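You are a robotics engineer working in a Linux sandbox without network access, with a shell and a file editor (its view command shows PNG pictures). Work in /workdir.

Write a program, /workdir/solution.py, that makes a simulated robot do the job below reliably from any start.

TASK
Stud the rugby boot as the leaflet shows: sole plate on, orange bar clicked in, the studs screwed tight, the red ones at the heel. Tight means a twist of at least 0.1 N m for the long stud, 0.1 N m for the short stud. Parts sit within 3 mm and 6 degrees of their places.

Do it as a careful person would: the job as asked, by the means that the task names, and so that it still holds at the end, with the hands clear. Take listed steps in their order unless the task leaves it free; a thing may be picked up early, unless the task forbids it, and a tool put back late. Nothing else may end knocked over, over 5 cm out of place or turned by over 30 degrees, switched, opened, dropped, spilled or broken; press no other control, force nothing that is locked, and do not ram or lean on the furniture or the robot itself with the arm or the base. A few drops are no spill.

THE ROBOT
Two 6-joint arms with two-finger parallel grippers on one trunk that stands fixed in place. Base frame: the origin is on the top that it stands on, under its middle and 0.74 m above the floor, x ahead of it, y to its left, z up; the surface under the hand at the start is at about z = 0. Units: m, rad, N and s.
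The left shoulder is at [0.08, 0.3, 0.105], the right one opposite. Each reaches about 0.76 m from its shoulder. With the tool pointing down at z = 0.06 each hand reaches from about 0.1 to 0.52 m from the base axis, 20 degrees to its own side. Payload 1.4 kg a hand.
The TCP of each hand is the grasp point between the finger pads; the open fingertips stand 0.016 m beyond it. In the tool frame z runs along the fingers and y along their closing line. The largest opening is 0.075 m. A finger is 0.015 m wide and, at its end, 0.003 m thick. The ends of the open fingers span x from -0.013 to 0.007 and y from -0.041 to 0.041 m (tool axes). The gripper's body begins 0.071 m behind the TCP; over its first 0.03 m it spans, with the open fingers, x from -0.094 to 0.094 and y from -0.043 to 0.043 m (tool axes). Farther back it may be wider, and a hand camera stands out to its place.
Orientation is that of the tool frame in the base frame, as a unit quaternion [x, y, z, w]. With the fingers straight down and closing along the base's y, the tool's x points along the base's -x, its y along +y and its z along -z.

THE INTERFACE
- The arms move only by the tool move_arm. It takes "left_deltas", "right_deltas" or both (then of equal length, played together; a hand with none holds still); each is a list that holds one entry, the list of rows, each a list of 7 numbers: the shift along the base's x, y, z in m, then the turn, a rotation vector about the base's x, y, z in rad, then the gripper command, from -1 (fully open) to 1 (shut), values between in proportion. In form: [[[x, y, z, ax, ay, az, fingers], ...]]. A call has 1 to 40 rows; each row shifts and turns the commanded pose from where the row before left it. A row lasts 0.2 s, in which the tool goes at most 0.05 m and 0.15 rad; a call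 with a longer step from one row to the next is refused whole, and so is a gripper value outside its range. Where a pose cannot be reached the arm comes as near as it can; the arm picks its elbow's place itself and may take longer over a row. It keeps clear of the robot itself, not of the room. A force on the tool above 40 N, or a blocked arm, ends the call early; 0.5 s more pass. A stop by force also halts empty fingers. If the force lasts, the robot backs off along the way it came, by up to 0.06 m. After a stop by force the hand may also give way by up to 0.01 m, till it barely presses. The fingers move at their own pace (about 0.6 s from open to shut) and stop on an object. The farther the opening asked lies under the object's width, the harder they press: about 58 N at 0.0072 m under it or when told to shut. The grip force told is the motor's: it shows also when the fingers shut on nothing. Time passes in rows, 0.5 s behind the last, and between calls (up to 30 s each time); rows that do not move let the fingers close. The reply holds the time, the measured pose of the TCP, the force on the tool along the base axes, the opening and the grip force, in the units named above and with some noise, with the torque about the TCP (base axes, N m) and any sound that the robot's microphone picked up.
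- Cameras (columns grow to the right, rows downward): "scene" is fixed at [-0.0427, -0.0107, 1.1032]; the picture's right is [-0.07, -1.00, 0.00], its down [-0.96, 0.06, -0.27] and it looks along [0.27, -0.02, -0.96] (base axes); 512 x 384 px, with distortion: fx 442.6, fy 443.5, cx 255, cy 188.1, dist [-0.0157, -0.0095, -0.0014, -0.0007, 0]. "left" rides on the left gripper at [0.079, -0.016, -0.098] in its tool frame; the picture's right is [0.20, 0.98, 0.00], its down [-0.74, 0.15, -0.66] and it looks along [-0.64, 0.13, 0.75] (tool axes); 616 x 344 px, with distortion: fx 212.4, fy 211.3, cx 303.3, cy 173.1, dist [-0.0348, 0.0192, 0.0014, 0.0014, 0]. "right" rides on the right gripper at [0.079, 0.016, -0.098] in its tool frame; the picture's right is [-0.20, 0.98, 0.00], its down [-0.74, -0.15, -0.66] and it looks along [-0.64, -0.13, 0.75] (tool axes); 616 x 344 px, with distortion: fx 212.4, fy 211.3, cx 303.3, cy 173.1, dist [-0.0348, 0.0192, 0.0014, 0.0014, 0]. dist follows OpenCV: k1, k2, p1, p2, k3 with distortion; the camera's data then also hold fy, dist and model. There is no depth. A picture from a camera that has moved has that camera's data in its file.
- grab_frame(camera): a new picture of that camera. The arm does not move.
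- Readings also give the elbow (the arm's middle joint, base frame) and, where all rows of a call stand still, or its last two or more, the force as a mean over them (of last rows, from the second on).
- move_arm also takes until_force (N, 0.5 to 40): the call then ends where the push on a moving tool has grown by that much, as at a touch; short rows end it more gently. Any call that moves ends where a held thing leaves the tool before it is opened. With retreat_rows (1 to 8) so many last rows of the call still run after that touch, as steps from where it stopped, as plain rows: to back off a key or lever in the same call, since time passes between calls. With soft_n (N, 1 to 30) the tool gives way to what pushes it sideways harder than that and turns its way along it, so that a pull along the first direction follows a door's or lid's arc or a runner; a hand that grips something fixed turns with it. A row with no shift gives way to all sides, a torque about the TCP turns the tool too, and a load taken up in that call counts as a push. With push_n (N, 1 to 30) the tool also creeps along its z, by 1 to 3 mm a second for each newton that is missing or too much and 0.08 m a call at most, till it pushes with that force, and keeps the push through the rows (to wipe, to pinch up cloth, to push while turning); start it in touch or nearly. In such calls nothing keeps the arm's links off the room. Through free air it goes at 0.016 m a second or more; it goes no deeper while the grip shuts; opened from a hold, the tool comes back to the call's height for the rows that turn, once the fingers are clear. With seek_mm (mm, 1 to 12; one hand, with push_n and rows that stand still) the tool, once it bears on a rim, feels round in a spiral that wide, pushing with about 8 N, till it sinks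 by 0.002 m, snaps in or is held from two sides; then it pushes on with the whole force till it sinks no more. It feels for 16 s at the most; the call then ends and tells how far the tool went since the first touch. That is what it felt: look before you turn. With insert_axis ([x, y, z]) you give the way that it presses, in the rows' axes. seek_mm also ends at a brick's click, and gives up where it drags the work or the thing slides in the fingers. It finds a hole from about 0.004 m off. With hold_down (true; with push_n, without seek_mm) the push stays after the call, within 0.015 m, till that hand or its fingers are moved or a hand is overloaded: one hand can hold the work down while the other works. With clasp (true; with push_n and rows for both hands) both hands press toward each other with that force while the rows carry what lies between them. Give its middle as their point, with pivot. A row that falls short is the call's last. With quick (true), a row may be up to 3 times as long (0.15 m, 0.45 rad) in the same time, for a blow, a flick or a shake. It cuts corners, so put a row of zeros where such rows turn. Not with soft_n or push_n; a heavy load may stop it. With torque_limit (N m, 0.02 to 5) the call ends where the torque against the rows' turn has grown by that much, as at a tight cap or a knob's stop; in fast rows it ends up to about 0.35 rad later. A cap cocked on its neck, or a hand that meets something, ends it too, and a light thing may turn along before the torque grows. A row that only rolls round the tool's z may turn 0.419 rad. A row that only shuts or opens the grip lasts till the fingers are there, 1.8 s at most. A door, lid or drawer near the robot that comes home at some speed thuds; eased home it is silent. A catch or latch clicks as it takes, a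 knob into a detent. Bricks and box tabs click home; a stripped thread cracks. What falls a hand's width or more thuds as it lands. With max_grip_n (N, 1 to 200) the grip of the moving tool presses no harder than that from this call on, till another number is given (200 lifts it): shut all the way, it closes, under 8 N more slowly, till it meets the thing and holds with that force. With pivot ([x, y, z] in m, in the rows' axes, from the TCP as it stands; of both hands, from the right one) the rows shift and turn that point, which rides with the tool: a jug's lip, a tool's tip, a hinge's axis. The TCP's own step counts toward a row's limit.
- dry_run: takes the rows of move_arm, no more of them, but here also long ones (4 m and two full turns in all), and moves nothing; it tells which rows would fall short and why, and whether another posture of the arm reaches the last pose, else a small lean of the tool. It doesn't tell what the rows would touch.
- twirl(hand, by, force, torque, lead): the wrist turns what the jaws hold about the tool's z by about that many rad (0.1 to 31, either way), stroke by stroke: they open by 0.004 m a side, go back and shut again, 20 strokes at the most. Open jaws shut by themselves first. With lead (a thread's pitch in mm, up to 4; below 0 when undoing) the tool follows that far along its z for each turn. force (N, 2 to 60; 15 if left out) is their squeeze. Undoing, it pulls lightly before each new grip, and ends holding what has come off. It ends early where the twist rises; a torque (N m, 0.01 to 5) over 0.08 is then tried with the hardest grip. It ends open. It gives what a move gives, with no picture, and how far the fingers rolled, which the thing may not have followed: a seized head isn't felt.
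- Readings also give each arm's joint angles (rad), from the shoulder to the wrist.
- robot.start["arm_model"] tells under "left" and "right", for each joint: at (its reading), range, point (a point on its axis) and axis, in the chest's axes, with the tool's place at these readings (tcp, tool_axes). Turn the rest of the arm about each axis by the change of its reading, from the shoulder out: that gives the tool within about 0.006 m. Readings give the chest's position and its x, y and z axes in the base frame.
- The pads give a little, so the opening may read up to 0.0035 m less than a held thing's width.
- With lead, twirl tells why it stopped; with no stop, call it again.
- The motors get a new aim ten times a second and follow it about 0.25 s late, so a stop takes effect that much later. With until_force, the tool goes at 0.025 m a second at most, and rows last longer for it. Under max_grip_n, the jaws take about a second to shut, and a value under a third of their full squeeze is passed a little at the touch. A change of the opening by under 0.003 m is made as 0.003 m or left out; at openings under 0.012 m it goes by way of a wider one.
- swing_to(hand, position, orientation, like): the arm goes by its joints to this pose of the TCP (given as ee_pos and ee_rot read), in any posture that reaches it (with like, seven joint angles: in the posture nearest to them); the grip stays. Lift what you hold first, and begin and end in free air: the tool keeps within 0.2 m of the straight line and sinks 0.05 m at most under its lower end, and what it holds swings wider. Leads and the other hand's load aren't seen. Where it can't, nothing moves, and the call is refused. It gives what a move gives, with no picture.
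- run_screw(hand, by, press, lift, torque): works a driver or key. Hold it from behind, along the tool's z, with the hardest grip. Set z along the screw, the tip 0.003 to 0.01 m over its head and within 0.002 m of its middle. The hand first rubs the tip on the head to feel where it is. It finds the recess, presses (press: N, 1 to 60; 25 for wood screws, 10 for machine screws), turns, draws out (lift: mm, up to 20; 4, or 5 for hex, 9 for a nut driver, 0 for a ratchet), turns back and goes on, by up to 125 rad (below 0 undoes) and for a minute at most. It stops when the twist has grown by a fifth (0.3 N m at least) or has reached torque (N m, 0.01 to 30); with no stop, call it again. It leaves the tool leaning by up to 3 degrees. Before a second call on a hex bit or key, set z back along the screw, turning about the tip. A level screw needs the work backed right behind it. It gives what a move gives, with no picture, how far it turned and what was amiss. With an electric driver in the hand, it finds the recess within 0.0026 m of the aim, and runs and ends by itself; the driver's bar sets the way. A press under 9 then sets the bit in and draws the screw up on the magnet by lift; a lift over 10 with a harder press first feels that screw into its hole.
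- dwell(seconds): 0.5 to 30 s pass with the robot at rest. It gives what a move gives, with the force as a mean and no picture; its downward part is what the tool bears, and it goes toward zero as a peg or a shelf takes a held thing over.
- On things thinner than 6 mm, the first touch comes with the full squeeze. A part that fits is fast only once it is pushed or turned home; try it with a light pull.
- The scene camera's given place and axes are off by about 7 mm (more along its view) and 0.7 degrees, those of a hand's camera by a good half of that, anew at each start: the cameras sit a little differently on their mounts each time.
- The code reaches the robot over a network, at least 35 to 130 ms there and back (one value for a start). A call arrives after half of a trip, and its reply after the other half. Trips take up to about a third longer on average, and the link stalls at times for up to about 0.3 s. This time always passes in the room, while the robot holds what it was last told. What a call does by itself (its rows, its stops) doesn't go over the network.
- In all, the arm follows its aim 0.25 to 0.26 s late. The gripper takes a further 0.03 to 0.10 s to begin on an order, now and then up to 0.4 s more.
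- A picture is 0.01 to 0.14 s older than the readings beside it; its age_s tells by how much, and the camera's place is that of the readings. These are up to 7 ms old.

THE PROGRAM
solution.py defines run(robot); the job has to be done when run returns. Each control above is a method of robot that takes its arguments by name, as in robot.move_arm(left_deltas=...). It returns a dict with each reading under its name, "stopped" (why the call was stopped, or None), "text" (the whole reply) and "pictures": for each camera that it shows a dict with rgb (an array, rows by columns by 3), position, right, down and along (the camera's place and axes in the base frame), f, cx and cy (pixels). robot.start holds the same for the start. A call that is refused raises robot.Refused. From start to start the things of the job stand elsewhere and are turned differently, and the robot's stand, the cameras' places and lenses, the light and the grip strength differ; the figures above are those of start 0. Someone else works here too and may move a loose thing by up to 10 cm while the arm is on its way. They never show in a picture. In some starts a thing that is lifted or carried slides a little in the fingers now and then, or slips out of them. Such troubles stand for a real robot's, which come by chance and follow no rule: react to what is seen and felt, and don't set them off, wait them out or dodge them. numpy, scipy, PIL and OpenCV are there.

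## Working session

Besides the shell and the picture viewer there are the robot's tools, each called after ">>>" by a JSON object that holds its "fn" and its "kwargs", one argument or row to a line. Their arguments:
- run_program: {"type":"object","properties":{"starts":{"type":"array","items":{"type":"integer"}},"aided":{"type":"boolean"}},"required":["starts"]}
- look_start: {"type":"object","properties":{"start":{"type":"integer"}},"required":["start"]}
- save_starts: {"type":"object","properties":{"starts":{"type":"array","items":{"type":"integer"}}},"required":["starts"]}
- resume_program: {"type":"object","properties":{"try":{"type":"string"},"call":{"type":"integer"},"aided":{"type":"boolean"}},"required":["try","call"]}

Start 0 reads:
clock: 0.0
left_ee_pos: [0.3972, 0.2946, 0.1146]
left_ee_rot: [-0.004, 1.0, -0.005, -0.005]
left_wrist_force: [-0.3, -1.0, -0.8]
left_wrist_torque: [-0.01, 0.0, 0.0]
left_opening: 0.075
left_grasp_force: 0.0
left_joint angles: [0.009, 0.438, 0.0, 1.332, 1.384, 1.56, 0.016]
left_elbow: [0.1921, 0.2991, 0.3439]
right_ee_pos: [0.3978, -0.2945, 0.1222]
right_ee_rot: [0.002, 1.0, 0.006, -0.01]
right_wrist_force: [-0.1, 0.6, -0.7]
right_wrist_torque: [0.05, -0.02, 0.01]
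right_opening: 0.075
right_grasp_force: 0.0
right_joint angles: [0.009, 0.452, 0.0, 1.285, 1.426, 1.559, 0.012]
right_elbow: [0.195, -0.299, 0.343]
chest position: [-0.0, -0.0, 0.1048]
chest axes: [[1.0, 0.0, 0.0], [0.0, 1.0, 0.0], [0.0, 0.0, 1.0]]
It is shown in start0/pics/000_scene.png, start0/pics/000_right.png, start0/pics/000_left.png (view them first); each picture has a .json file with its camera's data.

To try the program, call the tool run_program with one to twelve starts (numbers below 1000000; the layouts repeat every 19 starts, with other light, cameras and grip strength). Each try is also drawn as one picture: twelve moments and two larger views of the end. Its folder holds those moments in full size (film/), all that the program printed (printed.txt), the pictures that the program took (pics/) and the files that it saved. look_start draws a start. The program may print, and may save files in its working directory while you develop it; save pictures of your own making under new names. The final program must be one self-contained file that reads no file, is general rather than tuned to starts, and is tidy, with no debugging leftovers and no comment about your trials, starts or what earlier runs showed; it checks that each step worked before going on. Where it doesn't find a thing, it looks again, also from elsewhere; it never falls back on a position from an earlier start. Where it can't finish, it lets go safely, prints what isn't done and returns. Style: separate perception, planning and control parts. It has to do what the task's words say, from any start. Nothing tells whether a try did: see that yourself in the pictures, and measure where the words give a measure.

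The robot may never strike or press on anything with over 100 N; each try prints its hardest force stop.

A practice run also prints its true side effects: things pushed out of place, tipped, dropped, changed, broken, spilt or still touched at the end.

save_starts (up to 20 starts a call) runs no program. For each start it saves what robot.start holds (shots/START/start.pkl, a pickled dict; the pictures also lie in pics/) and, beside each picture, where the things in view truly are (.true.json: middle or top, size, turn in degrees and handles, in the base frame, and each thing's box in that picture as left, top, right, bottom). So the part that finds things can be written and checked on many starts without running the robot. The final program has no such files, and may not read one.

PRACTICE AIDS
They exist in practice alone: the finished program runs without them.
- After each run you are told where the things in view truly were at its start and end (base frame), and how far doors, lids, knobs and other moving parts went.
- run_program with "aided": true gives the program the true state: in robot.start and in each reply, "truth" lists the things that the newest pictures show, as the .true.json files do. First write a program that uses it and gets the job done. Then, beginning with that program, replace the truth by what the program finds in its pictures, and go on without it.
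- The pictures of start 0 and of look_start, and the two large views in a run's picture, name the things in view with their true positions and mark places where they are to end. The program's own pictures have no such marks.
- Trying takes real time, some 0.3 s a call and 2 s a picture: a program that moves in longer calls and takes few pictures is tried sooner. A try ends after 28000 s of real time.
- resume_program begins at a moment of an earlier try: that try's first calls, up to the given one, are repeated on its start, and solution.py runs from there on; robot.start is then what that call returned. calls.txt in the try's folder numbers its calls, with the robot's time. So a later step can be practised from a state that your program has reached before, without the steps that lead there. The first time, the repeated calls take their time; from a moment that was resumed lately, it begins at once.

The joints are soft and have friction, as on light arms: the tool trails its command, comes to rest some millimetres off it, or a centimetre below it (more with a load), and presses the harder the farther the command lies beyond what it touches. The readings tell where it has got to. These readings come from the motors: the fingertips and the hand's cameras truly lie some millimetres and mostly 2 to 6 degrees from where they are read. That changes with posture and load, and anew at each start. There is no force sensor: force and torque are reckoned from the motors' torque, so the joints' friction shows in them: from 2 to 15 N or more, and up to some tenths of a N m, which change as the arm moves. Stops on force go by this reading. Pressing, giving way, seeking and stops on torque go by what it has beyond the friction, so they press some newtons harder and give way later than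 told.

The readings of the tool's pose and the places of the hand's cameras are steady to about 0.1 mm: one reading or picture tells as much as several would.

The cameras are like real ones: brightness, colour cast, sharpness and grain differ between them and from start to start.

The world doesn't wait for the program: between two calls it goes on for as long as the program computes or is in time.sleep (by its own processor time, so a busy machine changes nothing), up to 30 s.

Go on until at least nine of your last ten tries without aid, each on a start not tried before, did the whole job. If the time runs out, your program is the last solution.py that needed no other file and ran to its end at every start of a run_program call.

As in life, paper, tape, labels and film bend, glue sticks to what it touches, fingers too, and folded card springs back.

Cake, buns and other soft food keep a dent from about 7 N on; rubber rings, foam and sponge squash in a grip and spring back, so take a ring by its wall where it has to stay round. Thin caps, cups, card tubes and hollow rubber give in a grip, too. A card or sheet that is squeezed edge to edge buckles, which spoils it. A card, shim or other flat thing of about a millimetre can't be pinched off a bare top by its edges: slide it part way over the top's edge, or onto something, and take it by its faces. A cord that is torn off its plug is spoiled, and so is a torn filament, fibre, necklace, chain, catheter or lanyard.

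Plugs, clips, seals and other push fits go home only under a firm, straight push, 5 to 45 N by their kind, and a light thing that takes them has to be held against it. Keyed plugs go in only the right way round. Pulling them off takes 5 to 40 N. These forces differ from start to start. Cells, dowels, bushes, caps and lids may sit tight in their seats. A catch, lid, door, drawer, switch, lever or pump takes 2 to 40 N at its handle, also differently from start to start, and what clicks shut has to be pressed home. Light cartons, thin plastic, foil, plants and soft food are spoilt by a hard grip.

```bash
cd /workdir; ls -laR . | head -50; cat start0/pics/*.json; nproc; free -g; python3 -c "import numpy, scipy, cv2, sys; print(sys.version, numpy.__version__, scipy.__version__, cv2.__version__)"
```

```text
.:
total 16
drwxr-xr-x  4 agent agent 4096 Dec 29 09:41 .
drwxr-xr-x 22 root  root  4096 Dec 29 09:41 ..
drwxr-xr-x  2 agent agent 4096 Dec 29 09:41 pics
drwxr-xr-x  3 agent agent 4096 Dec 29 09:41 start0

./pics:
total 8
drwxr-xr-x 2 agent agent 4096 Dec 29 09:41 .
drwxr-xr-x 4 agent agent 4096 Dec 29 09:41 ..

./start0:
total 12
drwxr-xr-x 3 agent agent 4096 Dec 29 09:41 .
drwxr-xr-x 4 agent agent 4096 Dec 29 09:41 ..
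drwxr-xr-x 2 agent agent 4096 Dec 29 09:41 pics

./start0/pics:
total 820
drwxr-xr-x 2 agent agent   4096 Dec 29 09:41 .
drwxr-xr-x 3 agent agent   4096 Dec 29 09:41 ..
-rw-r--r-- 1 agent agent    275 Jan  1  1970 000_left.json
-rw-r--r-- 1 agent agent 256924 Jan  1  1970 000_left.png
-rw-r--r-- 1 agent agent    277 Jan  1  1970 000_right.json
-rw-r--r-- 1 agent agent 272480 Jan  1  1970 000_right.png
-rw-r--r-- 1 agent agent    281 Jan  1  1970 000_scene.json
-rw-r--r-- 1 agent agent 284654 Jan  1  1970 000_scene.png
{"position": [0.3195, 0.2789, 0.2136], "right": [-0.2087, 0.978, -0.0068], "down": [0.745, 0.1635, 0.6467], "along": [0.6336, 0.1299, -0.7627], "f": 212.4, "cx": 303.3, "cy": 173.1, "fy": 211.3, "dist": [-0.0348, 0.0192, 0.0014, 0.0014, 0], "model": "radial", "age_s": 0.052}{"position": [0.3214, -0.2791, 0.2217], "right": [0.2083, 0.978, 0.0095], "down": [0.7513, -0.1662, 0.6387], "along": [0.6263, -0.1259, -0.7694], "f": 212.4, "cx": 303.3, "cy": 173.1, "fy": 211.3, "dist": [-0.0348, 0.0192, 0.0014, 0.0014, 0], "model": "radial", "age_s": 0.054}{"position": [-0.0427, -0.0107, 1.1032], "right": [-0.066, -0.9978, 0.0], "down": [-0.9608, 0.0635, -0.2699], "along": [0.2693, -0.0178, -0.9629], "f": 442.6, "cx": 255.0, "cy": 188.1, "fy": 443.5, "dist": [-0.0157, -0.0095, -0.0014, -0.0007, 0], "model": "radial", "age_s": 0.044}2
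               total        used        free      shared  buff/cache   available
Mem:               3           0           3           0           0           3
Swap:              0           0           0
3.13.15 (main, Aug  5 2026, 12:25:43) [GCC 15.3.0] 2.3.5 1.16.1 4.12.0
```

View /workdir/start0/pics/000_scene.png

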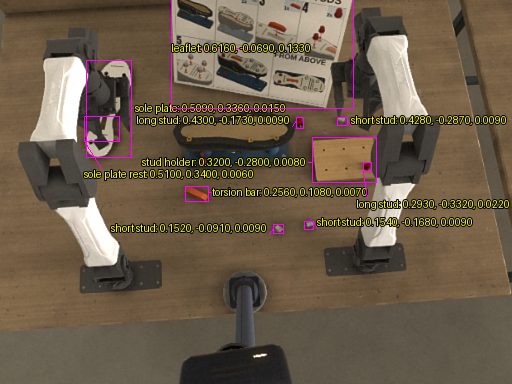

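View /workdir/start0/pics/000_right.png

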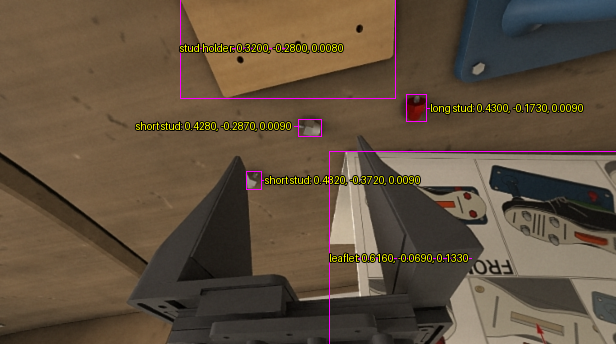

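View /workdir/start0/pics/000_left.png

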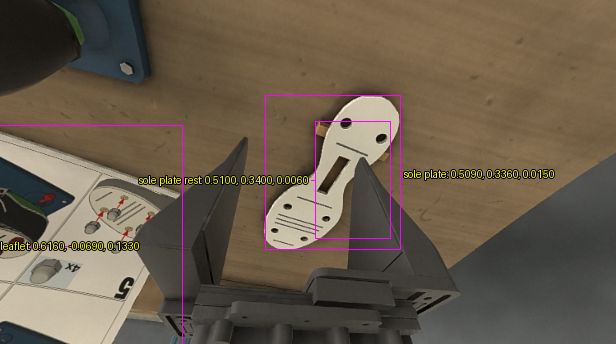

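>>> {"fn": "save_starts", "kwargs": {
  "starts": [0,1,2,3,4,5,6,7,8,9,10,11,12,13,14,15,16,17,18]
}}

```text
shots/0: start.pkl, pics/000_scene.true.json, pics/000_right.true.json, pics/000_left.true.json
shots/1: start.pkl, pics/000_scene.true.json, pics/000_right.true.json, pics/000_left.true.json
shots/2: start.pkl, pics/000_scene.true.json, pics/000_right.true.json, pics/000_left.true.json
shots/3: start.pkl, pics/000_scene.true.json, pics/000_right.true.json, pics/000_left.true.json
shots/4: start.pkl, pics/000_scene.true.json, pics/000_right.true.json, pics/000_left.true.json
shots/5: start.pkl, pics/000_scene.true.json, pics/000_right.true.json, pics/000_left.true.json
shots/6: start.pkl, pics/000_scene.true.json, pics/000_right.true.json, pics/000_left.true.json
shots/7: start.pkl, pics/000_scene.true.json, pics/000_right.true.json, pics/000_left.true.json
shots/8: start.pkl, pics/000_scene.true.json, pics/000_right.true.json, pics/000_left.true.json
shots/9: start.pkl, pics/000_scene.true.json, pics/000_right.true.json, pics/000_left.true.json
shots/10: start.pkl, pics/000_scene.true.json, pics/000_right.true.json, pics/000_left.true.json
shots/11: start.pkl, pics/000_scene.true.json, pics/000_right.true.json, pics/000_left.true.json
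shots/12: start.pkl, pics/000_scene.true.json, pics/000_right.true.json, pics/000_left.true.json
shots/13: start.pkl, pics/000_scene.true.json, pics/000_right.true.json, pics/000_left.true.json
shots/14: start.pkl, pics/000_scene.true.json, pics/000_right.true.json, pics/000_left.true.json
shots/15: start.pkl, pics/000_scene.true.json, pics/000_right.true.json, pics/000_left.true.json
shots/16: start.pkl, pics/000_scene.true.json, pics/000_right.true.json, pics/000_left.true.json
shots/17: start.pkl, pics/000_scene.true.json, pics/000_right.true.json, pics/000_left.true.json
shots/18: start.pkl, pics/000_scene.true.json, pics/000_right.true.json, pics/000_left.true.json
```

```bash
cd /workdir; ls -R shots/0; for c in scene left right; do cat shots/0/pics/000_$c.true.json; echo; done; python3 -c "
import pickle
d=pickle.load(open('shots/0/start.pkl','rb'))
for k,v in d.items():
    if k=='pictures':
        for c,p in v.items():
            print(c,{a:(b.shape if a=='rgb' else b) for a,b in p.items()})
    else: print(k,repr(v))
"
```

```text
shots/0:
pics
start.pkl

shots/0/pics:
000_left.json
000_left.png
000_left.true.json
000_right.json
000_right.png
000_right.true.json
000_scene.json
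000_scene.png
000_scene.true.json
{"time_s": 0.0, "things": [{"name": "sole plate", "centre": [0.509, 0.336, 0.015], "size": [0.284, 0.099, 0.005], "yaw": -9.0, "tilt": 0, "foot_top_z": [0.012, 0.017], "box": [86, 60, 131, 157]}, {"name": "torsion bar", "centre": [0.256, 0.108, 0.007], "size": [0.06, 0.014, 0.014], "yaw": 61.0, "tilt": 0, "foot_top_z": [0.0, 0.014], "box": [185, 186, 208, 201]}, {"name": "long stud", "centre": [0.43, -0.173, 0.009], "size": [0.017, 0.02, 0.028], "yaw": 2.0, "tilt": 100, "foot_top_z": [-0.002, 0.019], "box": [296, 117, 303, 128]}, {"name": "long stud", "centre": [0.293, -0.332, 0.022], "size": [0.017, 0.02, 0.028], "yaw": -90.0, "tilt": 0, "foot_top_z": [0.008, 0.036], "box": [363, 162, 371, 171]}, {"name": "short stud", "centre": [0.152, -0.091, 0.009], "size": [0.017, 0.02, 0.024], "yaw": -133.0, "tilt": 90, "foot_top_z": [0.0, 0.017], "box": [273, 224, 283, 233]}, {"name": "short stud", "centre": [0.154, -0.168, 0.009], "size": [0.017, 0.02, 0.024], "yaw": -71.0, "tilt": 90, "foot_top_z": [0.0, 0.017], "box": [304, 221, 313, 229]}, {"name": "short stud", "centre": [0.428, -0.287, 0.009], "size": [0.017, 0.02, 0.024], "yaw": 61.0, "tilt": 90, "foot_top_z": [0.0, 0.017], "box": [337, 117, 347, 125]}, {"name": "short stud", "centre": [0.482, -0.372, 0.009], "size": [0.017, 0.02, 0.024], "yaw": -43.0, "tilt": 90, "foot_top_z": [0.0, 0.017]}, {"name": "stud holder", "centre": [0.32, -0.28, 0.008], "size": [0.159, 0.109, 0.015], "yaw": -90.0, "tilt": 0, "foot_top_z": [0.0, 0.015], "box": [312, 137, 376, 182]}, {"name": "sole plate rest", "centre": [0.51, 0.34, 0.006], "size": [0.182, 0.09, 0.012], "yaw": -9.0, "tilt": 0, "foot_top_z": [0.0, 0.012], "box": [84, 116, 119, 141]}, {"name": "leaflet", "centre": [0.616, -0.069, 0.133], "size": [0.42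, 0.193, 0.265], "yaw": -104.0, "tilt": 0, "foot_top_z": [0.0, 0.265], "box": [171, -12, 353, 108]}]}
{"time_s": 0.0, "things": [{"name": "sole plate", "centre": [0.509, 0.336, 0.015], "size": [0.284, 0.099, 0.005], "yaw": -9.0, "tilt": 0, "foot_top_z": [0.012, 0.017], "box": [265, 95, 400, 249]}, {"name": "torsion bar", "centre": [0.256, 0.108, 0.007], "size": [0.06, 0.014, 0.014], "yaw": 61.0, "tilt": 0, "foot_top_z": [0.0, 0.014]}, {"name": "long stud", "centre": [0.43, -0.173, 0.009], "size": [0.017, 0.02, 0.028], "yaw": 2.0, "tilt": 100, "foot_top_z": [-0.002, 0.019]}, {"name": "long stud", "centre": [0.293, -0.332, 0.022], "size": [0.017, 0.02, 0.028], "yaw": -90.0, "tilt": 0, "foot_top_z": [0.008, 0.036]}, {"name": "short stud", "centre": [0.152, -0.091, 0.009], "size": [0.017, 0.02, 0.024], "yaw": -133.0, "tilt": 90, "foot_top_z": [0.0, 0.017]}, {"name": "short stud", "centre": [0.154, -0.168, 0.009], "size": [0.017, 0.02, 0.024], "yaw": -71.0, "tilt": 90, "foot_top_z": [0.0, 0.017]}, {"name": "short stud", "centre": [0.428, -0.287, 0.009], "size": [0.017, 0.02, 0.024], "yaw": 61.0, "tilt": 90, "foot_top_z": [0.0, 0.017]}, {"name": "short stud", "centre": [0.482, -0.372, 0.009], "size": [0.017, 0.02, 0.024], "yaw": -43.0, "tilt": 90, "foot_top_z": [0.0, 0.017]}, {"name": "stud holder", "centre": [0.32, -0.28, 0.008], "size": [0.159, 0.109, 0.015], "yaw": -90.0, "tilt": 0, "foot_top_z": [0.0, 0.015]}, {"name": "sole plate rest", "centre": [0.51, 0.34, 0.006], "size": [0.182, 0.09, 0.012], "yaw": -9.0, "tilt": 0, "foot_top_z": [0.0, 0.012], "box": [315, 121, 390, 238]}, {"name": "leaflet", "centre": [0.616, -0.069, 0.133], "size": [0.42, 0.193, 0.265], "yaw": -104.0, "tilt": 0, "foot_top_z": [0.0, 0.265], "box": [-34, 125, 182, 363]}]}
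{"time_s": 0.0, "things": [{"name": "sole plate", "centre": [0.509, 0.336, 0.015], "size": [0.284, 0.099, 0.005], "yaw": -9.0, "tilt": 0, "foot_top_z": [0.012, 0.017]}, {"name": "torsion bar", "centre": [0.256, 0.108, 0.007], "size": [0.06, 0.014, 0.014], "yaw": 61.0, "tilt": 0, "foot_top_z": [0.0, 0.014]}, {"name": "long stud", "centre": [0.43, -0.173, 0.009], "size": [0.017, 0.02, 0.028], "yaw": 2.0, "tilt": 100, "foot_top_z": [-0.002, 0.019], "box": [406, 94, 426, 121]}, {"name": "long stud", "centre": [0.293, -0.332, 0.022], "size": [0.017, 0.02, 0.028], "yaw": -90.0, "tilt": 0, "foot_top_z": [0.008, 0.036]}, {"name": "short stud", "centre": [0.152, -0.091, 0.009], "size": [0.017, 0.02, 0.024], "yaw": -133.0, "tilt": 90, "foot_top_z": [0.0, 0.017]}, {"name": "short stud", "centre": [0.154, -0.168, 0.009], "size": [0.017, 0.02, 0.024], "yaw": -71.0, "tilt": 90, "foot_top_z": [0.0, 0.017]}, {"name": "short stud", "centre": [0.428, -0.287, 0.009], "size": [0.017, 0.02, 0.024], "yaw": 61.0, "tilt": 90, "foot_top_z": [0.0, 0.017], "box": [298, 119, 321, 136]}, {"name": "short stud", "centre": [0.482, -0.372, 0.009], "size": [0.017, 0.02, 0.024], "yaw": -43.0, "tilt": 90, "foot_top_z": [0.0, 0.017], "box": [246, 171, 261, 189]}, {"name": "stud holder", "centre": [0.32, -0.28, 0.008], "size": [0.159, 0.109, 0.015], "yaw": -90.0, "tilt": 0, "foot_top_z": [0.0, 0.015], "box": [180, -1, 395, 98]}, {"name": "sole plate rest", "centre": [0.51, 0.34, 0.006], "size": [0.182, 0.09, 0.012], "yaw": -9.0, "tilt": 0, "foot_top_z": [0.0, 0.012]}, {"name": "leaflet", "centre": [0.616, -0.069, 0.133], "size": [0.42, 0.193, 0.265], "yaw": -104.0, "tilt": 0, "foot_top_z": [0.0, 0.265], "box": [329, 151, 645, 364]}]}
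stopped None
text 'clock: 0.0\nleft_ee_pos: [0.3972, 0.2946, 0.1146]\nleft_ee_rot: [-0.004, 1.0, -0.005, -0.005]\nleft_wrist_force: [-0.3, -1.0, -0.8]\nleft_wrist_torque: [-0.01, 0.0, 0.0]\nleft_opening: 0.075\nleft_grasp_force: 0.0\nleft_joint angles: [0.009, 0.438, 0.0, 1.332, 1.384, 1.56, 0.016]\nleft_elbow: [0.1921, 0.2991, 0.3439]\nright_ee_pos: [0.3978, -0.2945, 0.1222]\nright_ee_rot: [0.002, 1.0, 0.006, -0.01]\nright_wrist_force: [-0.1, 0.6, -0.7]\nright_wrist_torque: [0.05, -0.02, 0.01]\nright_opening: 0.075\nright_grasp_force: 0.0\nright_joint angles: [0.009, 0.452, 0.0, 1.285, 1.426, 1.559, 0.012]\nright_elbow: [0.195, -0.299, 0.343]\nchest position: [-0.0, -0.0, 0.1048]\nchest axes: [[1.0, 0.0, 0.0], [0.0, 1.0, 0.0], [0.0, 0.0, 1.0]]'
clock 0.0
left_ee_pos [0.3972, 0.2946, 0.1146]
left_ee_rot [-0.004, 1.0, -0.005, -0.005]
left_wrist_force [-0.3, -1.0, -0.8]
left_wrist_torque [-0.01, 0.0, 0.0]
left_opening 0.075
left_grasp_force 0.0
left_joint angles [0.009, 0.438, 0.0, 1.332, 1.384, 1.56, 0.016]
left_elbow [0.1921, 0.2991, 0.3439]
right_ee_pos [0.3978, -0.2945, 0.1222]
right_ee_rot [0.002, 1.0, 0.006, -0.01]
right_wrist_force [-0.1, 0.6, -0.7]
right_wrist_torque [0.05, -0.02, 0.01]
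right_opening 0.075
right_grasp_force 0.0
right_joint angles [0.009, 0.452, 0.0, 1.285, 1.426, 1.559, 0.012]
right_elbow [0.195, -0.299, 0.343]
chest position [-0.0, -0.0, 0.1048]
chest axes [[1.0, 0.0, 0.0], [0.0, 1.0, 0.0], [0.0, 0.0, 1.0]]
scene {'position': array([-0.0427, -0.0107,  1.1032]), 'right': array([-0.066 , -0.9978,  0.    ]), 'down': array([-0.9608,  0.0635, -0.2699]), 'along': array([ 0.2693, -0.0178, -0.9629]), 'f': 442.6, 'cx': 255.0, 'cy': 188.1, 'fy': 443.5, 'dist': array([-0.0157, -0.0095, -0.0014, -0.0007,  0.    ]), 'model': 'radial', 'age_s': 0.044, 'rgb': (384, 512, 3)}
right {'position': array([ 0.3214, -0.2791,  0.2217]), 'right': array([0.2083, 0.978 , 0.0095]), 'down': array([ 0.7513, -0.1662,  0.6387]), 'along': array([ 0.6263, -0.1259, -0.7694]), 'f': 212.4, 'cx': 303.3, 'cy': 173.1, 'fy': 211.3, 'dist': array([-0.0348,  0.0192,  0.0014,  0.0014,  0.    ]), 'model': 'radial', 'age_s': 0.054, 'rgb': (344, 616, 3)}
left {'position': array([0.3195, 0.2789, 0.2136]), 'right': array([-0.2087,  0.978 , -0.0068]), 'down': array([0.745 , 0.1635, 0.6467]), 'along': array([ 0.6336,  0.1299, -0.7627]), 'f': 212.4, 'cx': 303.3, 'cy': 173.1, 'fy': 211.3, 'dist': array([-0.0348,  0.0192,  0.0014,  0.0014,  0.    ]), 'model': 'radial', 'age_s': 0.052, 'rgb': (344, 616, 3)}
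arm_model {'left': {'at': [0.00855, 0.43808, 0.0, 1.33151, 1.38317, 1.5598, 0.01501], 'range': [[-2.58309, 3.01942], [-1.53589, 2.05949], [0.0, 0.0], [0.03491, 3.05433], [-1.53589, 1.53589], [0.03491, 3.10669], [-2.05949, 2.05949]], 'point': [[0.06, 0.3, -0.0409], [0.08, 0.2998, 0.0], [0.08, 0.2998, 0.0], [0.192, 0.2989, 0.2391], [0.444, 0.2967, 0.2496], [0.4827, 0.2964, 0.1751], [0.4428, 0.2964, 0.1403]], 'axis': [[0.0, 0.0, -1.0], [0.0085, 1.0, 0.0], [0.0, 0.0, 0.0], [0.0085, 1.0, 0.0], [0.0085, 1.0, 0.0], [0.9999, -0.0085, -0.0111], [0.0112, 0.0108, 0.9999]], 'slides': [False, False, False, False, False, False, False], 'tcp': [0.3973, 0.2947, 0.0098], 'tool_axes': [[-0.9999, -0.0065, 0.0113], [-0.0067, 0.9999, -0.0108], [-0.0112, -0.0108, -0.9999]]}, 'right': {'at': [0.0082, 0.45169, 0.0, 1.28421, 1.42628, 1.55788, 0.01257], 'range': [[-2.58309, 3.01942], [-1.53589, 2.05949], [0.0, 0.0], [0.03491, 3.05433], [-1.53589, 1.53589], [0.03491, 3.10669], [-2.05949, 2.05949]], 'point': [[0.06, -0.3, -0.0409], [0.08, -0.2998, 0.0], [0.08, -0.2998, 0.0], [0.1952, -0.2989, 0.2376], [0.4467, -0.2968, 0.2565], [0.4847, -0.2965, 0.1817], [0.4445, -0.2964, 0.1472]], 'axis': [[0.0, 0.0, 1.0], [-0.0082, 1.0, 0.0], [0.0, 0.0, 0.0], [-0.0082, 1.0, 0.0], [-0.0082, 1.0, 0.0], [-0.9998, -0.0082, 0.0206], [-0.0207, 0.0128, -0.9997]], 'slides': [False, False, False, False, False, False, False], 'tcp': [0.3978, -0.2945, 0.0172], 'tool_axes': [[-0.9998, 0.0043, 0.0208], [0.0045, 0.9999, 0.0127], [-0.0207, 0.0128, -0.9997]]}}
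```

```bash
cd /workdir; mkdir -p tmp; cat > tmp/mont.py <<'E'
import cv2, numpy as np, sys
def mont(files, cols, out, scale=1):
    ims=[cv2.imread(f) for f in files]
    ims=[cv2.resize(i,None,fx=scale,fy=scale,interpolation=cv2.INTER_CUBIC) for i in ims]
    h=max(i.shape[0] for i in ims); w=max(i.shape[1] for i in ims)
    rows=(len(ims)+cols-1)//cols
    M=np.zeros((rows*h,cols*w,3),np.uint8)
    for k,i in enumerate(ims):
        M[(k//cols)*h:(k//cols)*h+i.shape[0],(k%cols)*w:(k%cols)*w+i.shape[1]]=i
        cv2.putText(M,files[k][-32:],((k%cols)*w+3,(k//cols)*h+14),0,0.45,(0,255,255),1)
    cv2.imwrite(out,M)
if __name__=='__main__':
    mont(sys.argv[4:],int(sys.argv[2]),sys.argv[1],float(sys.argv[3]))
E
python3 tmp/mont.py tmp/a.png 3 1 $(for i in 0 1 2 3 4 5 6 7 8; do echo shots/$i/pics/000_scene.png; done)
python3 tmp/mont.py tmp/b.png 4 1 $(for i in 9 10 11 12 13 14 15 16 17 18; do echo shots/$i/pics/000_scene.png; done)
python3 tmp/mont.py tmp/c.png 1 3 shots/0/pics/000_scene.png
```

```text
(no output)
```

View /workdir/tmp/a.png

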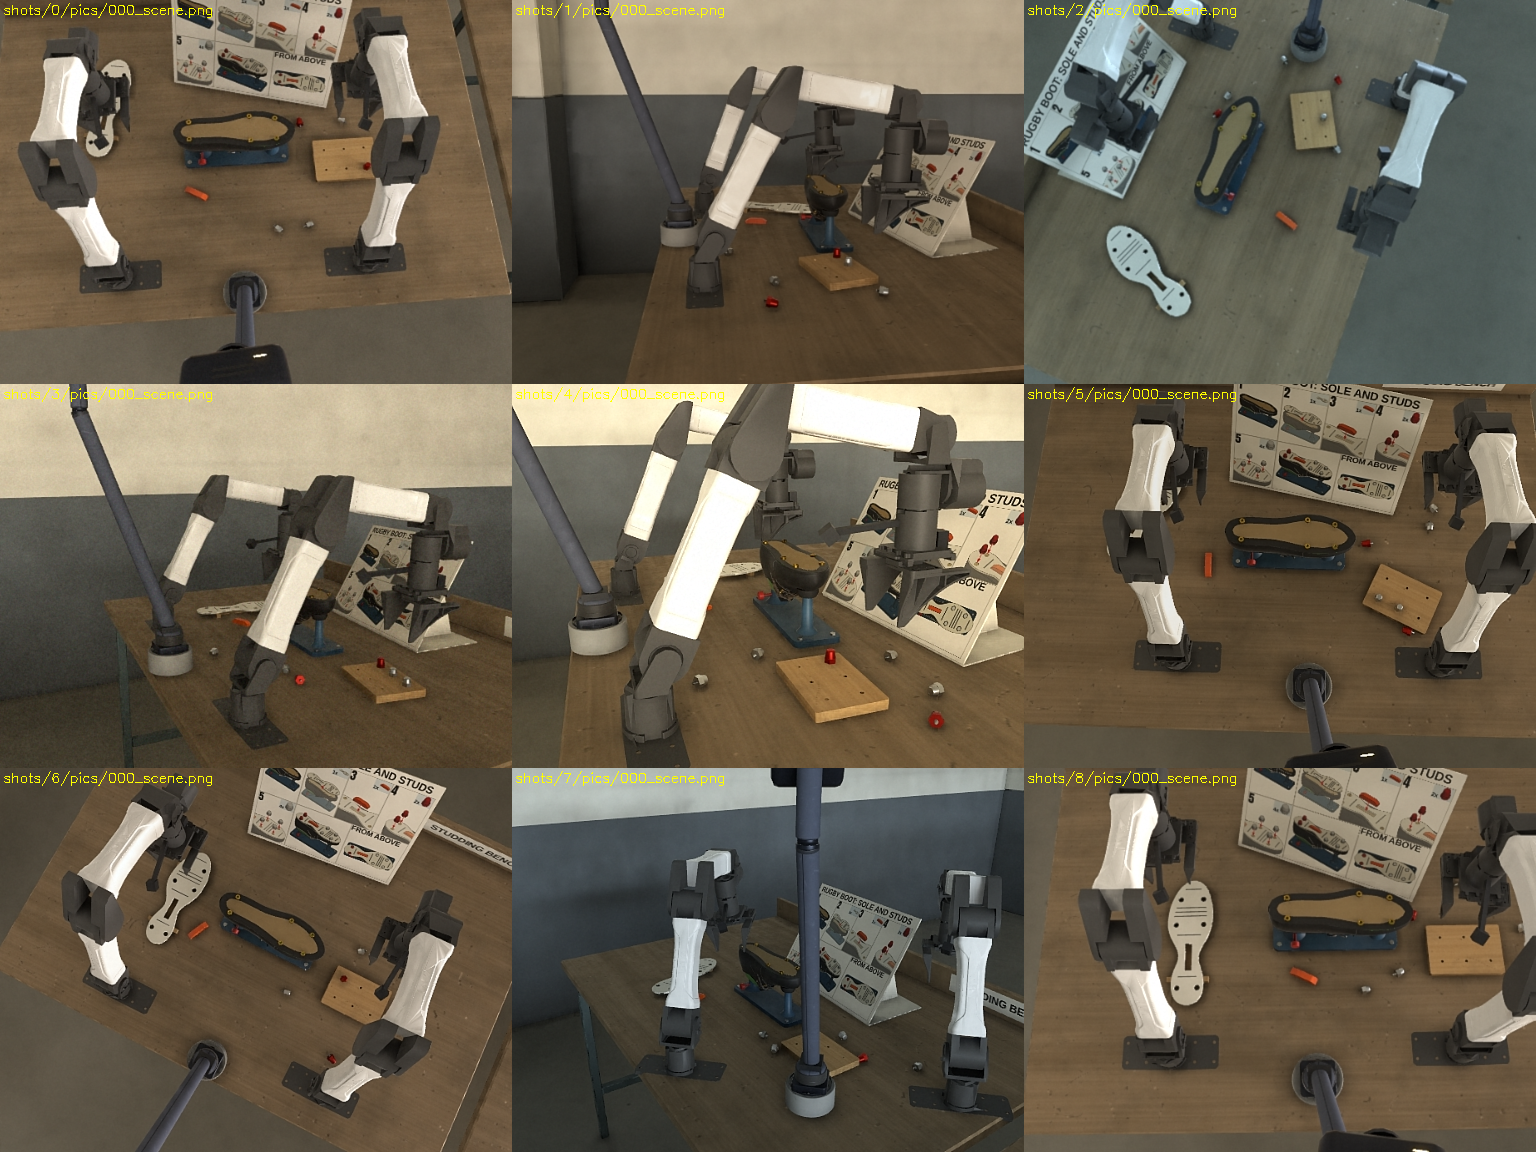

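View /workdir/tmp/b.png

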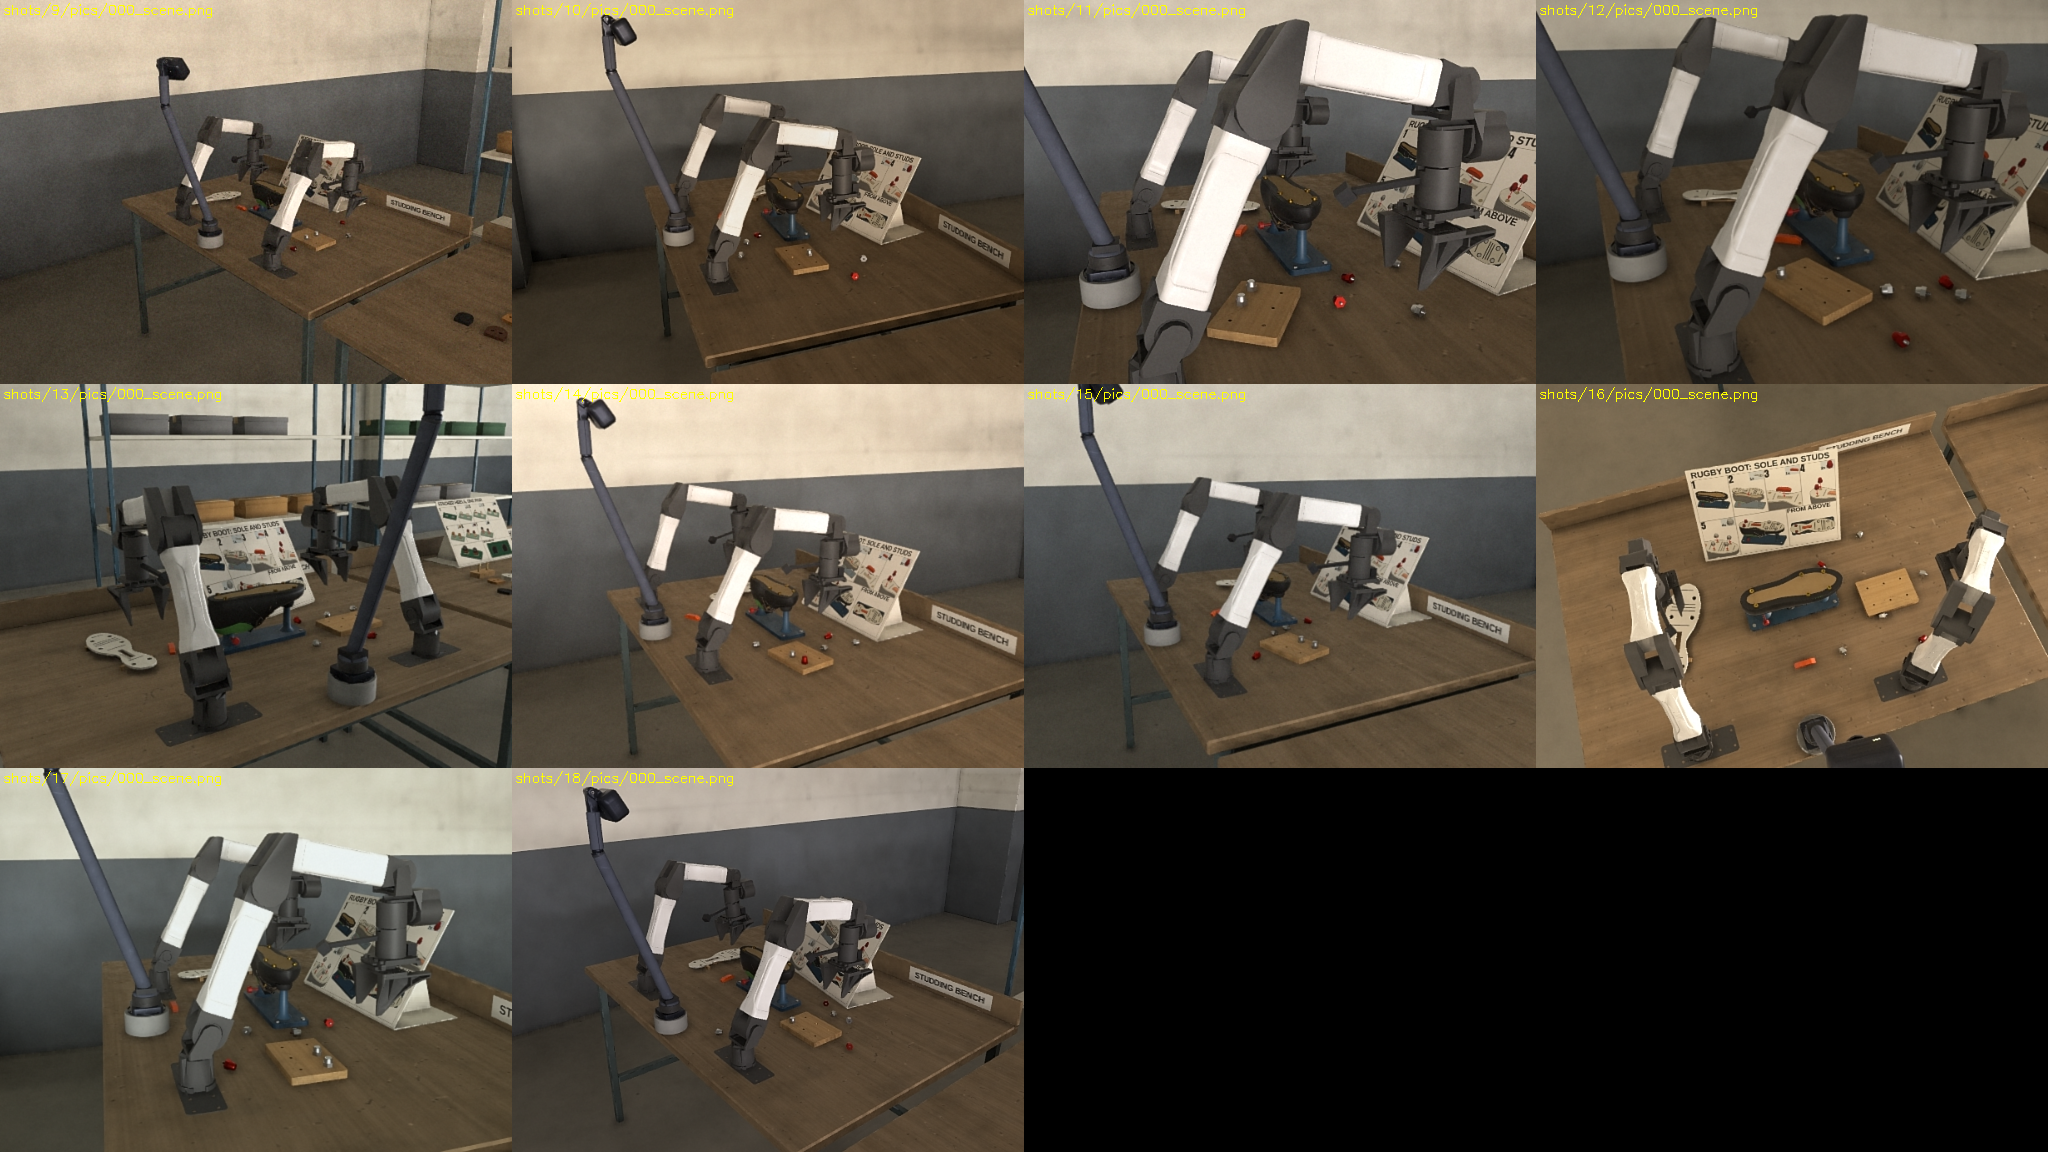

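View /workdir/tmp/c.png

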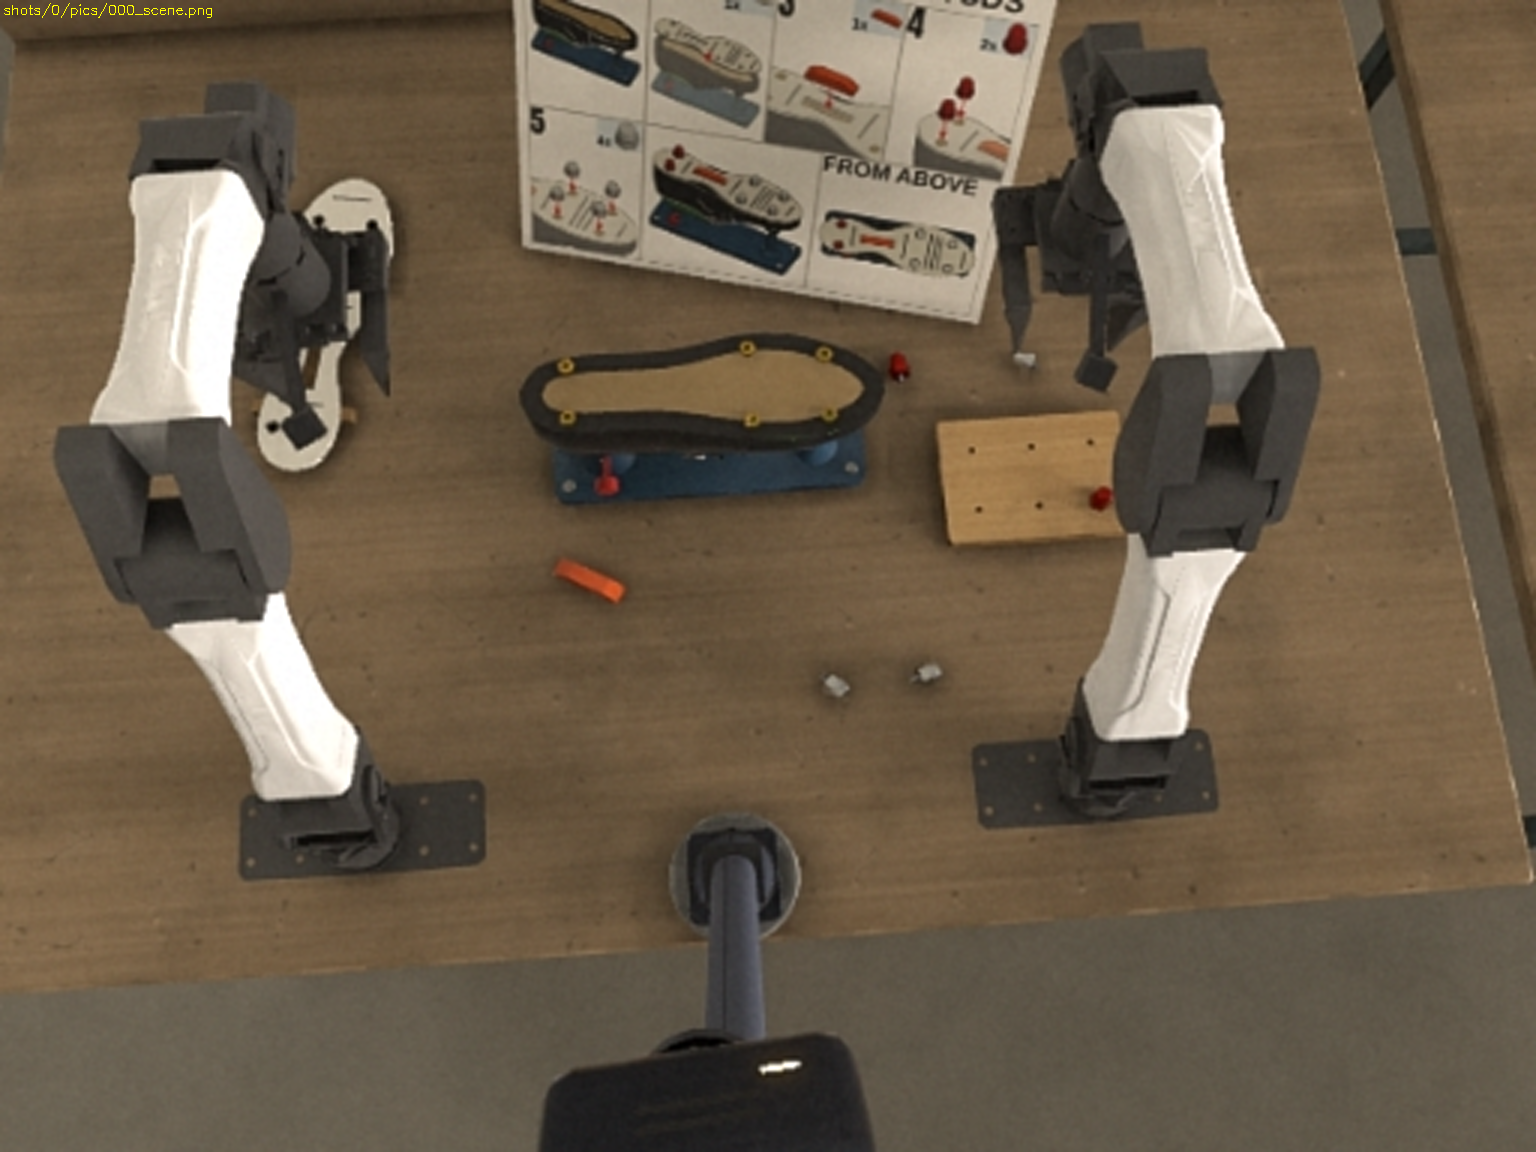

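```bash
cd /workdir; python3 -c "
import json,pickle
for s in range(19):
    t=json.load(open(f'shots/{s}/pics/000_scene.true.json'))
    d=pickle.load(open(f'shots/{s}/start.pkl','rb'))
    print('START',s,d['left_ee_pos'],d['right_ee_pos'],d['chest position'], 'f',d['pictures']['left']['f'],d['pictures']['right']['f'],d['pictures']['left']['rgb'].shape, d['pictures']['scene']['position'])
    for x in t['things']:
        print('  ',x['name'][:14].ljust(14),x['centre'],x['yaw'],x['tilt'], x['size'] if x['name'] in('sole plate','torsion bar','stud holder') and s<3 else '')
" | head -130
```

```text
START 0 [0.3972, 0.2946, 0.1146] [0.3978, -0.2945, 0.1222] [-0.0, -0.0, 0.1048] f 212.4 212.4 (344, 616, 3) [-0.0427 -0.0107  1.1032]
   sole plate     [0.509, 0.336, 0.015] -9.0 0 [0.284, 0.099, 0.005]
   torsion bar    [0.256, 0.108, 0.007] 61.0 0 [0.06, 0.014, 0.014]
   long stud      [0.43, -0.173, 0.009] 2.0 100 
   long stud      [0.293, -0.332, 0.022] -90.0 0 
   short stud     [0.152, -0.091, 0.009] -133.0 90 
   short stud     [0.154, -0.168, 0.009] -71.0 90 
   short stud     [0.428, -0.287, 0.009] 61.0 90 
   short stud     [0.482, -0.372, 0.009] -43.0 90 
   stud holder    [0.32, -0.28, 0.008] -90.0 0 [0.159, 0.109, 0.015]
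   sole plate res [0.51, 0.34, 0.006] -9.0 0 
   leaflet        [0.616, -0.069, 0.133] -104.0 0 
START 1 [0.3962, 0.2947, 0.1162] [0.3977, -0.2951, 0.1219] [-0.0, 0.0001, 0.105] f 212.4 212.4 (344, 616, 3) [ 0.0603 -1.2638  0.4011]
   sole plate     [0.278, 0.266, 0.015] -19.0 0 [0.284, 0.099, 0.005]
   torsion bar    [0.206, 0.14, 0.007] 169.0 0 [0.06, 0.014, 0.014]
   long stud      [0.354, -0.204, 0.022] -77.0 0 
   long stud      [0.179, -0.407, 0.009] -18.0 100 
   short stud     [0.114, -0.123, 0.009] 41.0 90 
   short stud     [0.199, -0.309, 0.009] 114.0 90 
   short stud     [0.365, -0.255, 0.02] -77.0 0 
   short stud     [0.397, -0.384, 0.009] -26.0 90 
   stud holder    [0.339, -0.261, 0.008] -77.0 0 [0.159, 0.109, 0.015]
   sole plate res [0.279, 0.269, 0.006] -19.0 0 
   leaflet        [0.631, 0.027, 0.133] -78.0 0 
START 2 [0.3978, 0.2936, 0.1146] [0.3979, -0.2948, 0.1221] [0.0, -0.0001, 0.1047] f 212.4 212.4 (344, 616, 3) [0.6587 0.1683 1.0949]
   sole plate     [0.735, -0.157, 0.015] -112.0 0 [0.284, 0.099, 0.005]
   torsion bar    [0.491, 0.121, 0.007] -107.0 0 [0.06, 0.014, 0.014]
   long stud      [0.287, -0.16, 0.009] 162.0 100 
   long stud      [0.071, 0.113, 0.009] 52.0 100 
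   short stud     [0.265, 0.177, 0.009] 69.0 106 
   short stud     [0.197, 0.115, 0.02] -153.0 0 
   short stud     [0.225, -0.153, 0.009] -15.0 90 
   short stud     [0.071, -0.045, 0.009] -123.0 90 
   leaflet        [0.383, -0.396, 0.133] -179.0 0 
   stud holder    [0.209, 0.091, 0.008] -153.0 0 [0.159, 0.109, 0.015]
   sole plate res [0.738, -0.158, 0.006] -112.0 0 
START 3 [0.3981, 0.2944, 0.1165] [0.3979, -0.2955, 0.1221] [-0.0, -0.0, 0.1049] f 212.4 212.4 (344, 616, 3) [-0.2751 -1.0919  0.4338]
   sole plate     [0.325, 0.363, 0.015] -4.0 0 
   torsion bar    [0.275, 0.244, 0.007] 114.0 0 
   long stud      [0.41, -0.227, 0.022] -98.0 0 
   long stud      [0.223, -0.198, 0.009] 78.0 100 
   short stud     [0.117, 0.033, 0.009] -153.0 90 
   short stud     [0.224, -0.136, 0.009] -124.0 90 
   short stud     [0.402, -0.279, 0.02] -98.0 0 
   short stud     [0.394, -0.33, 0.02] -98.0 0 
   stud holder    [0.375, -0.275, 0.008] -98.0 0 
   sole plate res [0.325, 0.366, 0.006] -4.0 0 
   leaflet        [0.674, 0.044, 0.133] -93.0 0 
START 4 [0.3973, 0.2944, 0.1142] [0.3984, -0.2953, 0.122] [0.0001, -0.0001, 0.1051] f 212.4 212.4 (344, 616, 3) [ 0.0245 -0.8983  0.3688]
   sole plate     [0.294, 0.353, 0.015] 16.0 0 
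   torsion bar    [0.201, 0.112, 0.007] 24.0 0 
   long stud      [0.347, -0.228, 0.022] -90.0 0 
   long stud      [0.41, -0.414, 0.009] 54.0 100 
   short stud     [0.25, -0.149, 0.009] 37.0 90 
   short stud     [0.14, -0.212, 0.009] 21.0 90 
   short stud     [0.456, -0.229, 0.009] 16.0 90 
   short stud     [0.459, -0.348, 0.009] -174.0 90 
   stud holder    [0.32, -0.28, 0.008] -90.0 0 
   sole plate res [0.293, 0.357, 0.006] 16.0 0 
   leaflet        [0.619, -0.067, 0.133] -82.0 0 
START 5 [0.3973, 0.2946, 0.1146] [0.3979, -0.2949, 0.122] [0.0002, 0.0001, 0.1051] f 212.4 212.4 (344, 616, 3) [-0.0436  0.0682  1.1188]
   sole plate     [0.411, 0.406, 0.015] -26.0 0 
   torsion bar    [0.279, 0.244, 0.007] -178.0 0 
   long stud      [0.343, -0.141, 0.009] 94.0 100 
   long stud      [0.13, -0.232, 0.009] 115.0 104 
   short stud     [0.206, -0.162, 0.02] -116.0 0 
   short stud     [0.183, -0.208, 0.02] -116.0 0 
   short stud     [0.394, -0.296, 0.009] 180.0 90 
   short stud     [0.439, -0.31, 0.009] 39.0 90 
   sole plate res [0.413, 0.41, 0.006] -26.0 0 
   stud holder    [0.207, -0.22, 0.008] -116.0 0 
   leaflet        [0.555, -0.02, 0.133] -101.0 0 
START 6 [0.3975, 0.2941, 0.1146] [0.3988, -0.2952, 0.1219] [0.0002, 0.0, 0.105] f 212.4 212.4 (344, 616, 3) [ 0.1633 -0.0584  1.1152]
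   sole plate     [0.347, 0.271, 0.015] 0.0 0 
   torsion bar    [0.291, 0.182, 0.007] -26.0 0 
   long stud      [0.347, -0.228, 0.022] -90.0 0 
   long stud      [0.146, -0.289, 0.009] -117.0 100 
   short stud     [0.248, -0.106, 0.009] -77.0 90 
   short stud     [0.439, -0.242, 0.009] 122.0 90 
   short stud     [0.473, -0.424, 0.009] -108.0 90 
   sole plate res [0.347, 0.274, 0.006] 0.0 0 
   stud holder    [0.32, -0.28, 0.008] -90.0 0 
   leaflet        [0.717, -0.013, 0.133] -84.0 0 
START 7 [0.4373, 0.2853, 0.1527] [0.3975, -0.2943, 0.123] [-0.0, -0.0001, 0.1051] f 212.4 212.4 (344, 616, 3) [-0.8602 -0.0849  0.6726]
   sole plate     [0.512, 0.452, 0.015] -15.0 0 
   torsion bar    [0.382, 0.372, 0.007] 158.0 0 
   long stud      [0.168, -0.101, 0.009] 126.0 100 
   short stud     [0.221, 0.143, 0.009] 73.0 90 
   short stud     [0.167, 0.106, 0.009] -176.0 90 
   short stud     [0.259, -0.049, 0.009] -148.0 90 
   short stud     [0.156, -0.221, 0.009] -43.0 90 
   sole plate res [0.513, 0.456, 0.006] -15.0 0 
   leaflet        [0.551, -0.039, 0.133] -138.0 0 
   stud holder    [0.169, 0.0, 0.008] -135.0 0 
START 8 [0.3976, 0.294, 0.1179] [0.3062, -0.2954, 0.1248] [0.0, -0.0002, 0.1049] f 212.4 212.4 (344, 616, 3) [-0.0636  0.0624  1.0819]
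   sole plate     [0.298, 0.267, 0.015] 1.0 0 
   torsion bar    [0.218, 0.02, 0.007] 64.0 0 
   long stud      [0.35, -0.223, 0.009] -33.0 100 
   long stud      [0.241, -0.47, 0.009] 0.0 100 
   short stud     [0.185, -0.107, 0.009] -77.0 90 
   short stud     [0.221, -0.182, 0.009] -65.0 90 
   short stud     [0.427, -0.338, 0.009] -63.0 90 
   short stud     [0.315, -0.465, 0.009] 19.0 90 
   stud holder    [0.27, -0.33, 0.008] -90.0 0 
   sole plate res [0.298, 0.27, 0.006] 1.0 0 
   leaflet        [0.55, -0.066, 0.133] -111.0 0 
START 9 [0.398, 0.2941, 0.1078] [0.3977, -0.2943, 0.1214] [-0.0, -0.0002, 0.1048] f 212.4 212.4 (344, 616, 3) [-0.997  -1.5386  0.8211]
   sole plate     [0.291, 0.404, 0.015] -7.0 0 
   torsion bar    [0.319, 0.226, 0.007] 96.0 0 
   long stud      [0.541, -0.187, 0.009] -54.0 100 
   long stud      [0.205, -0.254, 0.009] 99.0 100 
   short stud     [0.293, -0.23, 0.02] -90.0 0 
   short stud     [0.347, -0.23, 0.02] -90.0 0 
   short stud     [0.452, -0.301, 0.009] 2.0 90 
   stud holder    [0.32, -0.23, 0.008] -90.0 0 
   sole plate res [0.291, 0.407, 0.006] -7.0 0 
   leaflet        [0.728, 0.129, 0.133] -92.0 0 
START 10 [0.3979, 0.2951, 0.1145] [0.3976, -0.2953, 0.1221] [0.0001, -0.0001, 0.1051] f 212.4 212.4 (344, 616, 3) [-0.2176 -1.5763  0.6763]
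   sole plate     [0.418, 0.365, 0.015] 28.0 0 
   long stud      [0.252, -0.069, 0.009] 122.0 100 
   long stud      [0.415, -0.436, 0.009] 85.0 100 
   short stud     [0.2, -0.111, 0.009] -66.0 90 
   short stud     [0.156, -0.198, 0.009] -120.0 90 
   short stud     [0.347, -0.28, 0.02] -90.0 0 
   short stud     [0.494, -0.345, 0.009] 71.0 90 
   sole plate res [0.417, 0.368, 0.006] 28.0 0 
   stud holder    [0.32, -0.28, 0.008] -90.0 0 
   leaflet        [0.651, -0.037, 0.133] -78.0 0 
START 11 [0.3974, 0.2954, 0.1131] [0.3976, -0.2954, 0.1221] [0.0001, -0.0001, 0.1048] f 212.4 212.4 (344, 616, 3) [ 0.0546 -0.7783  0.38  ]
   sole plate     [0.256, 0.443, 0.015] -21.0 0 Exception ignored on flushing sys.stdout:
BrokenPipeError: [Errno 32] Broken pipe
```

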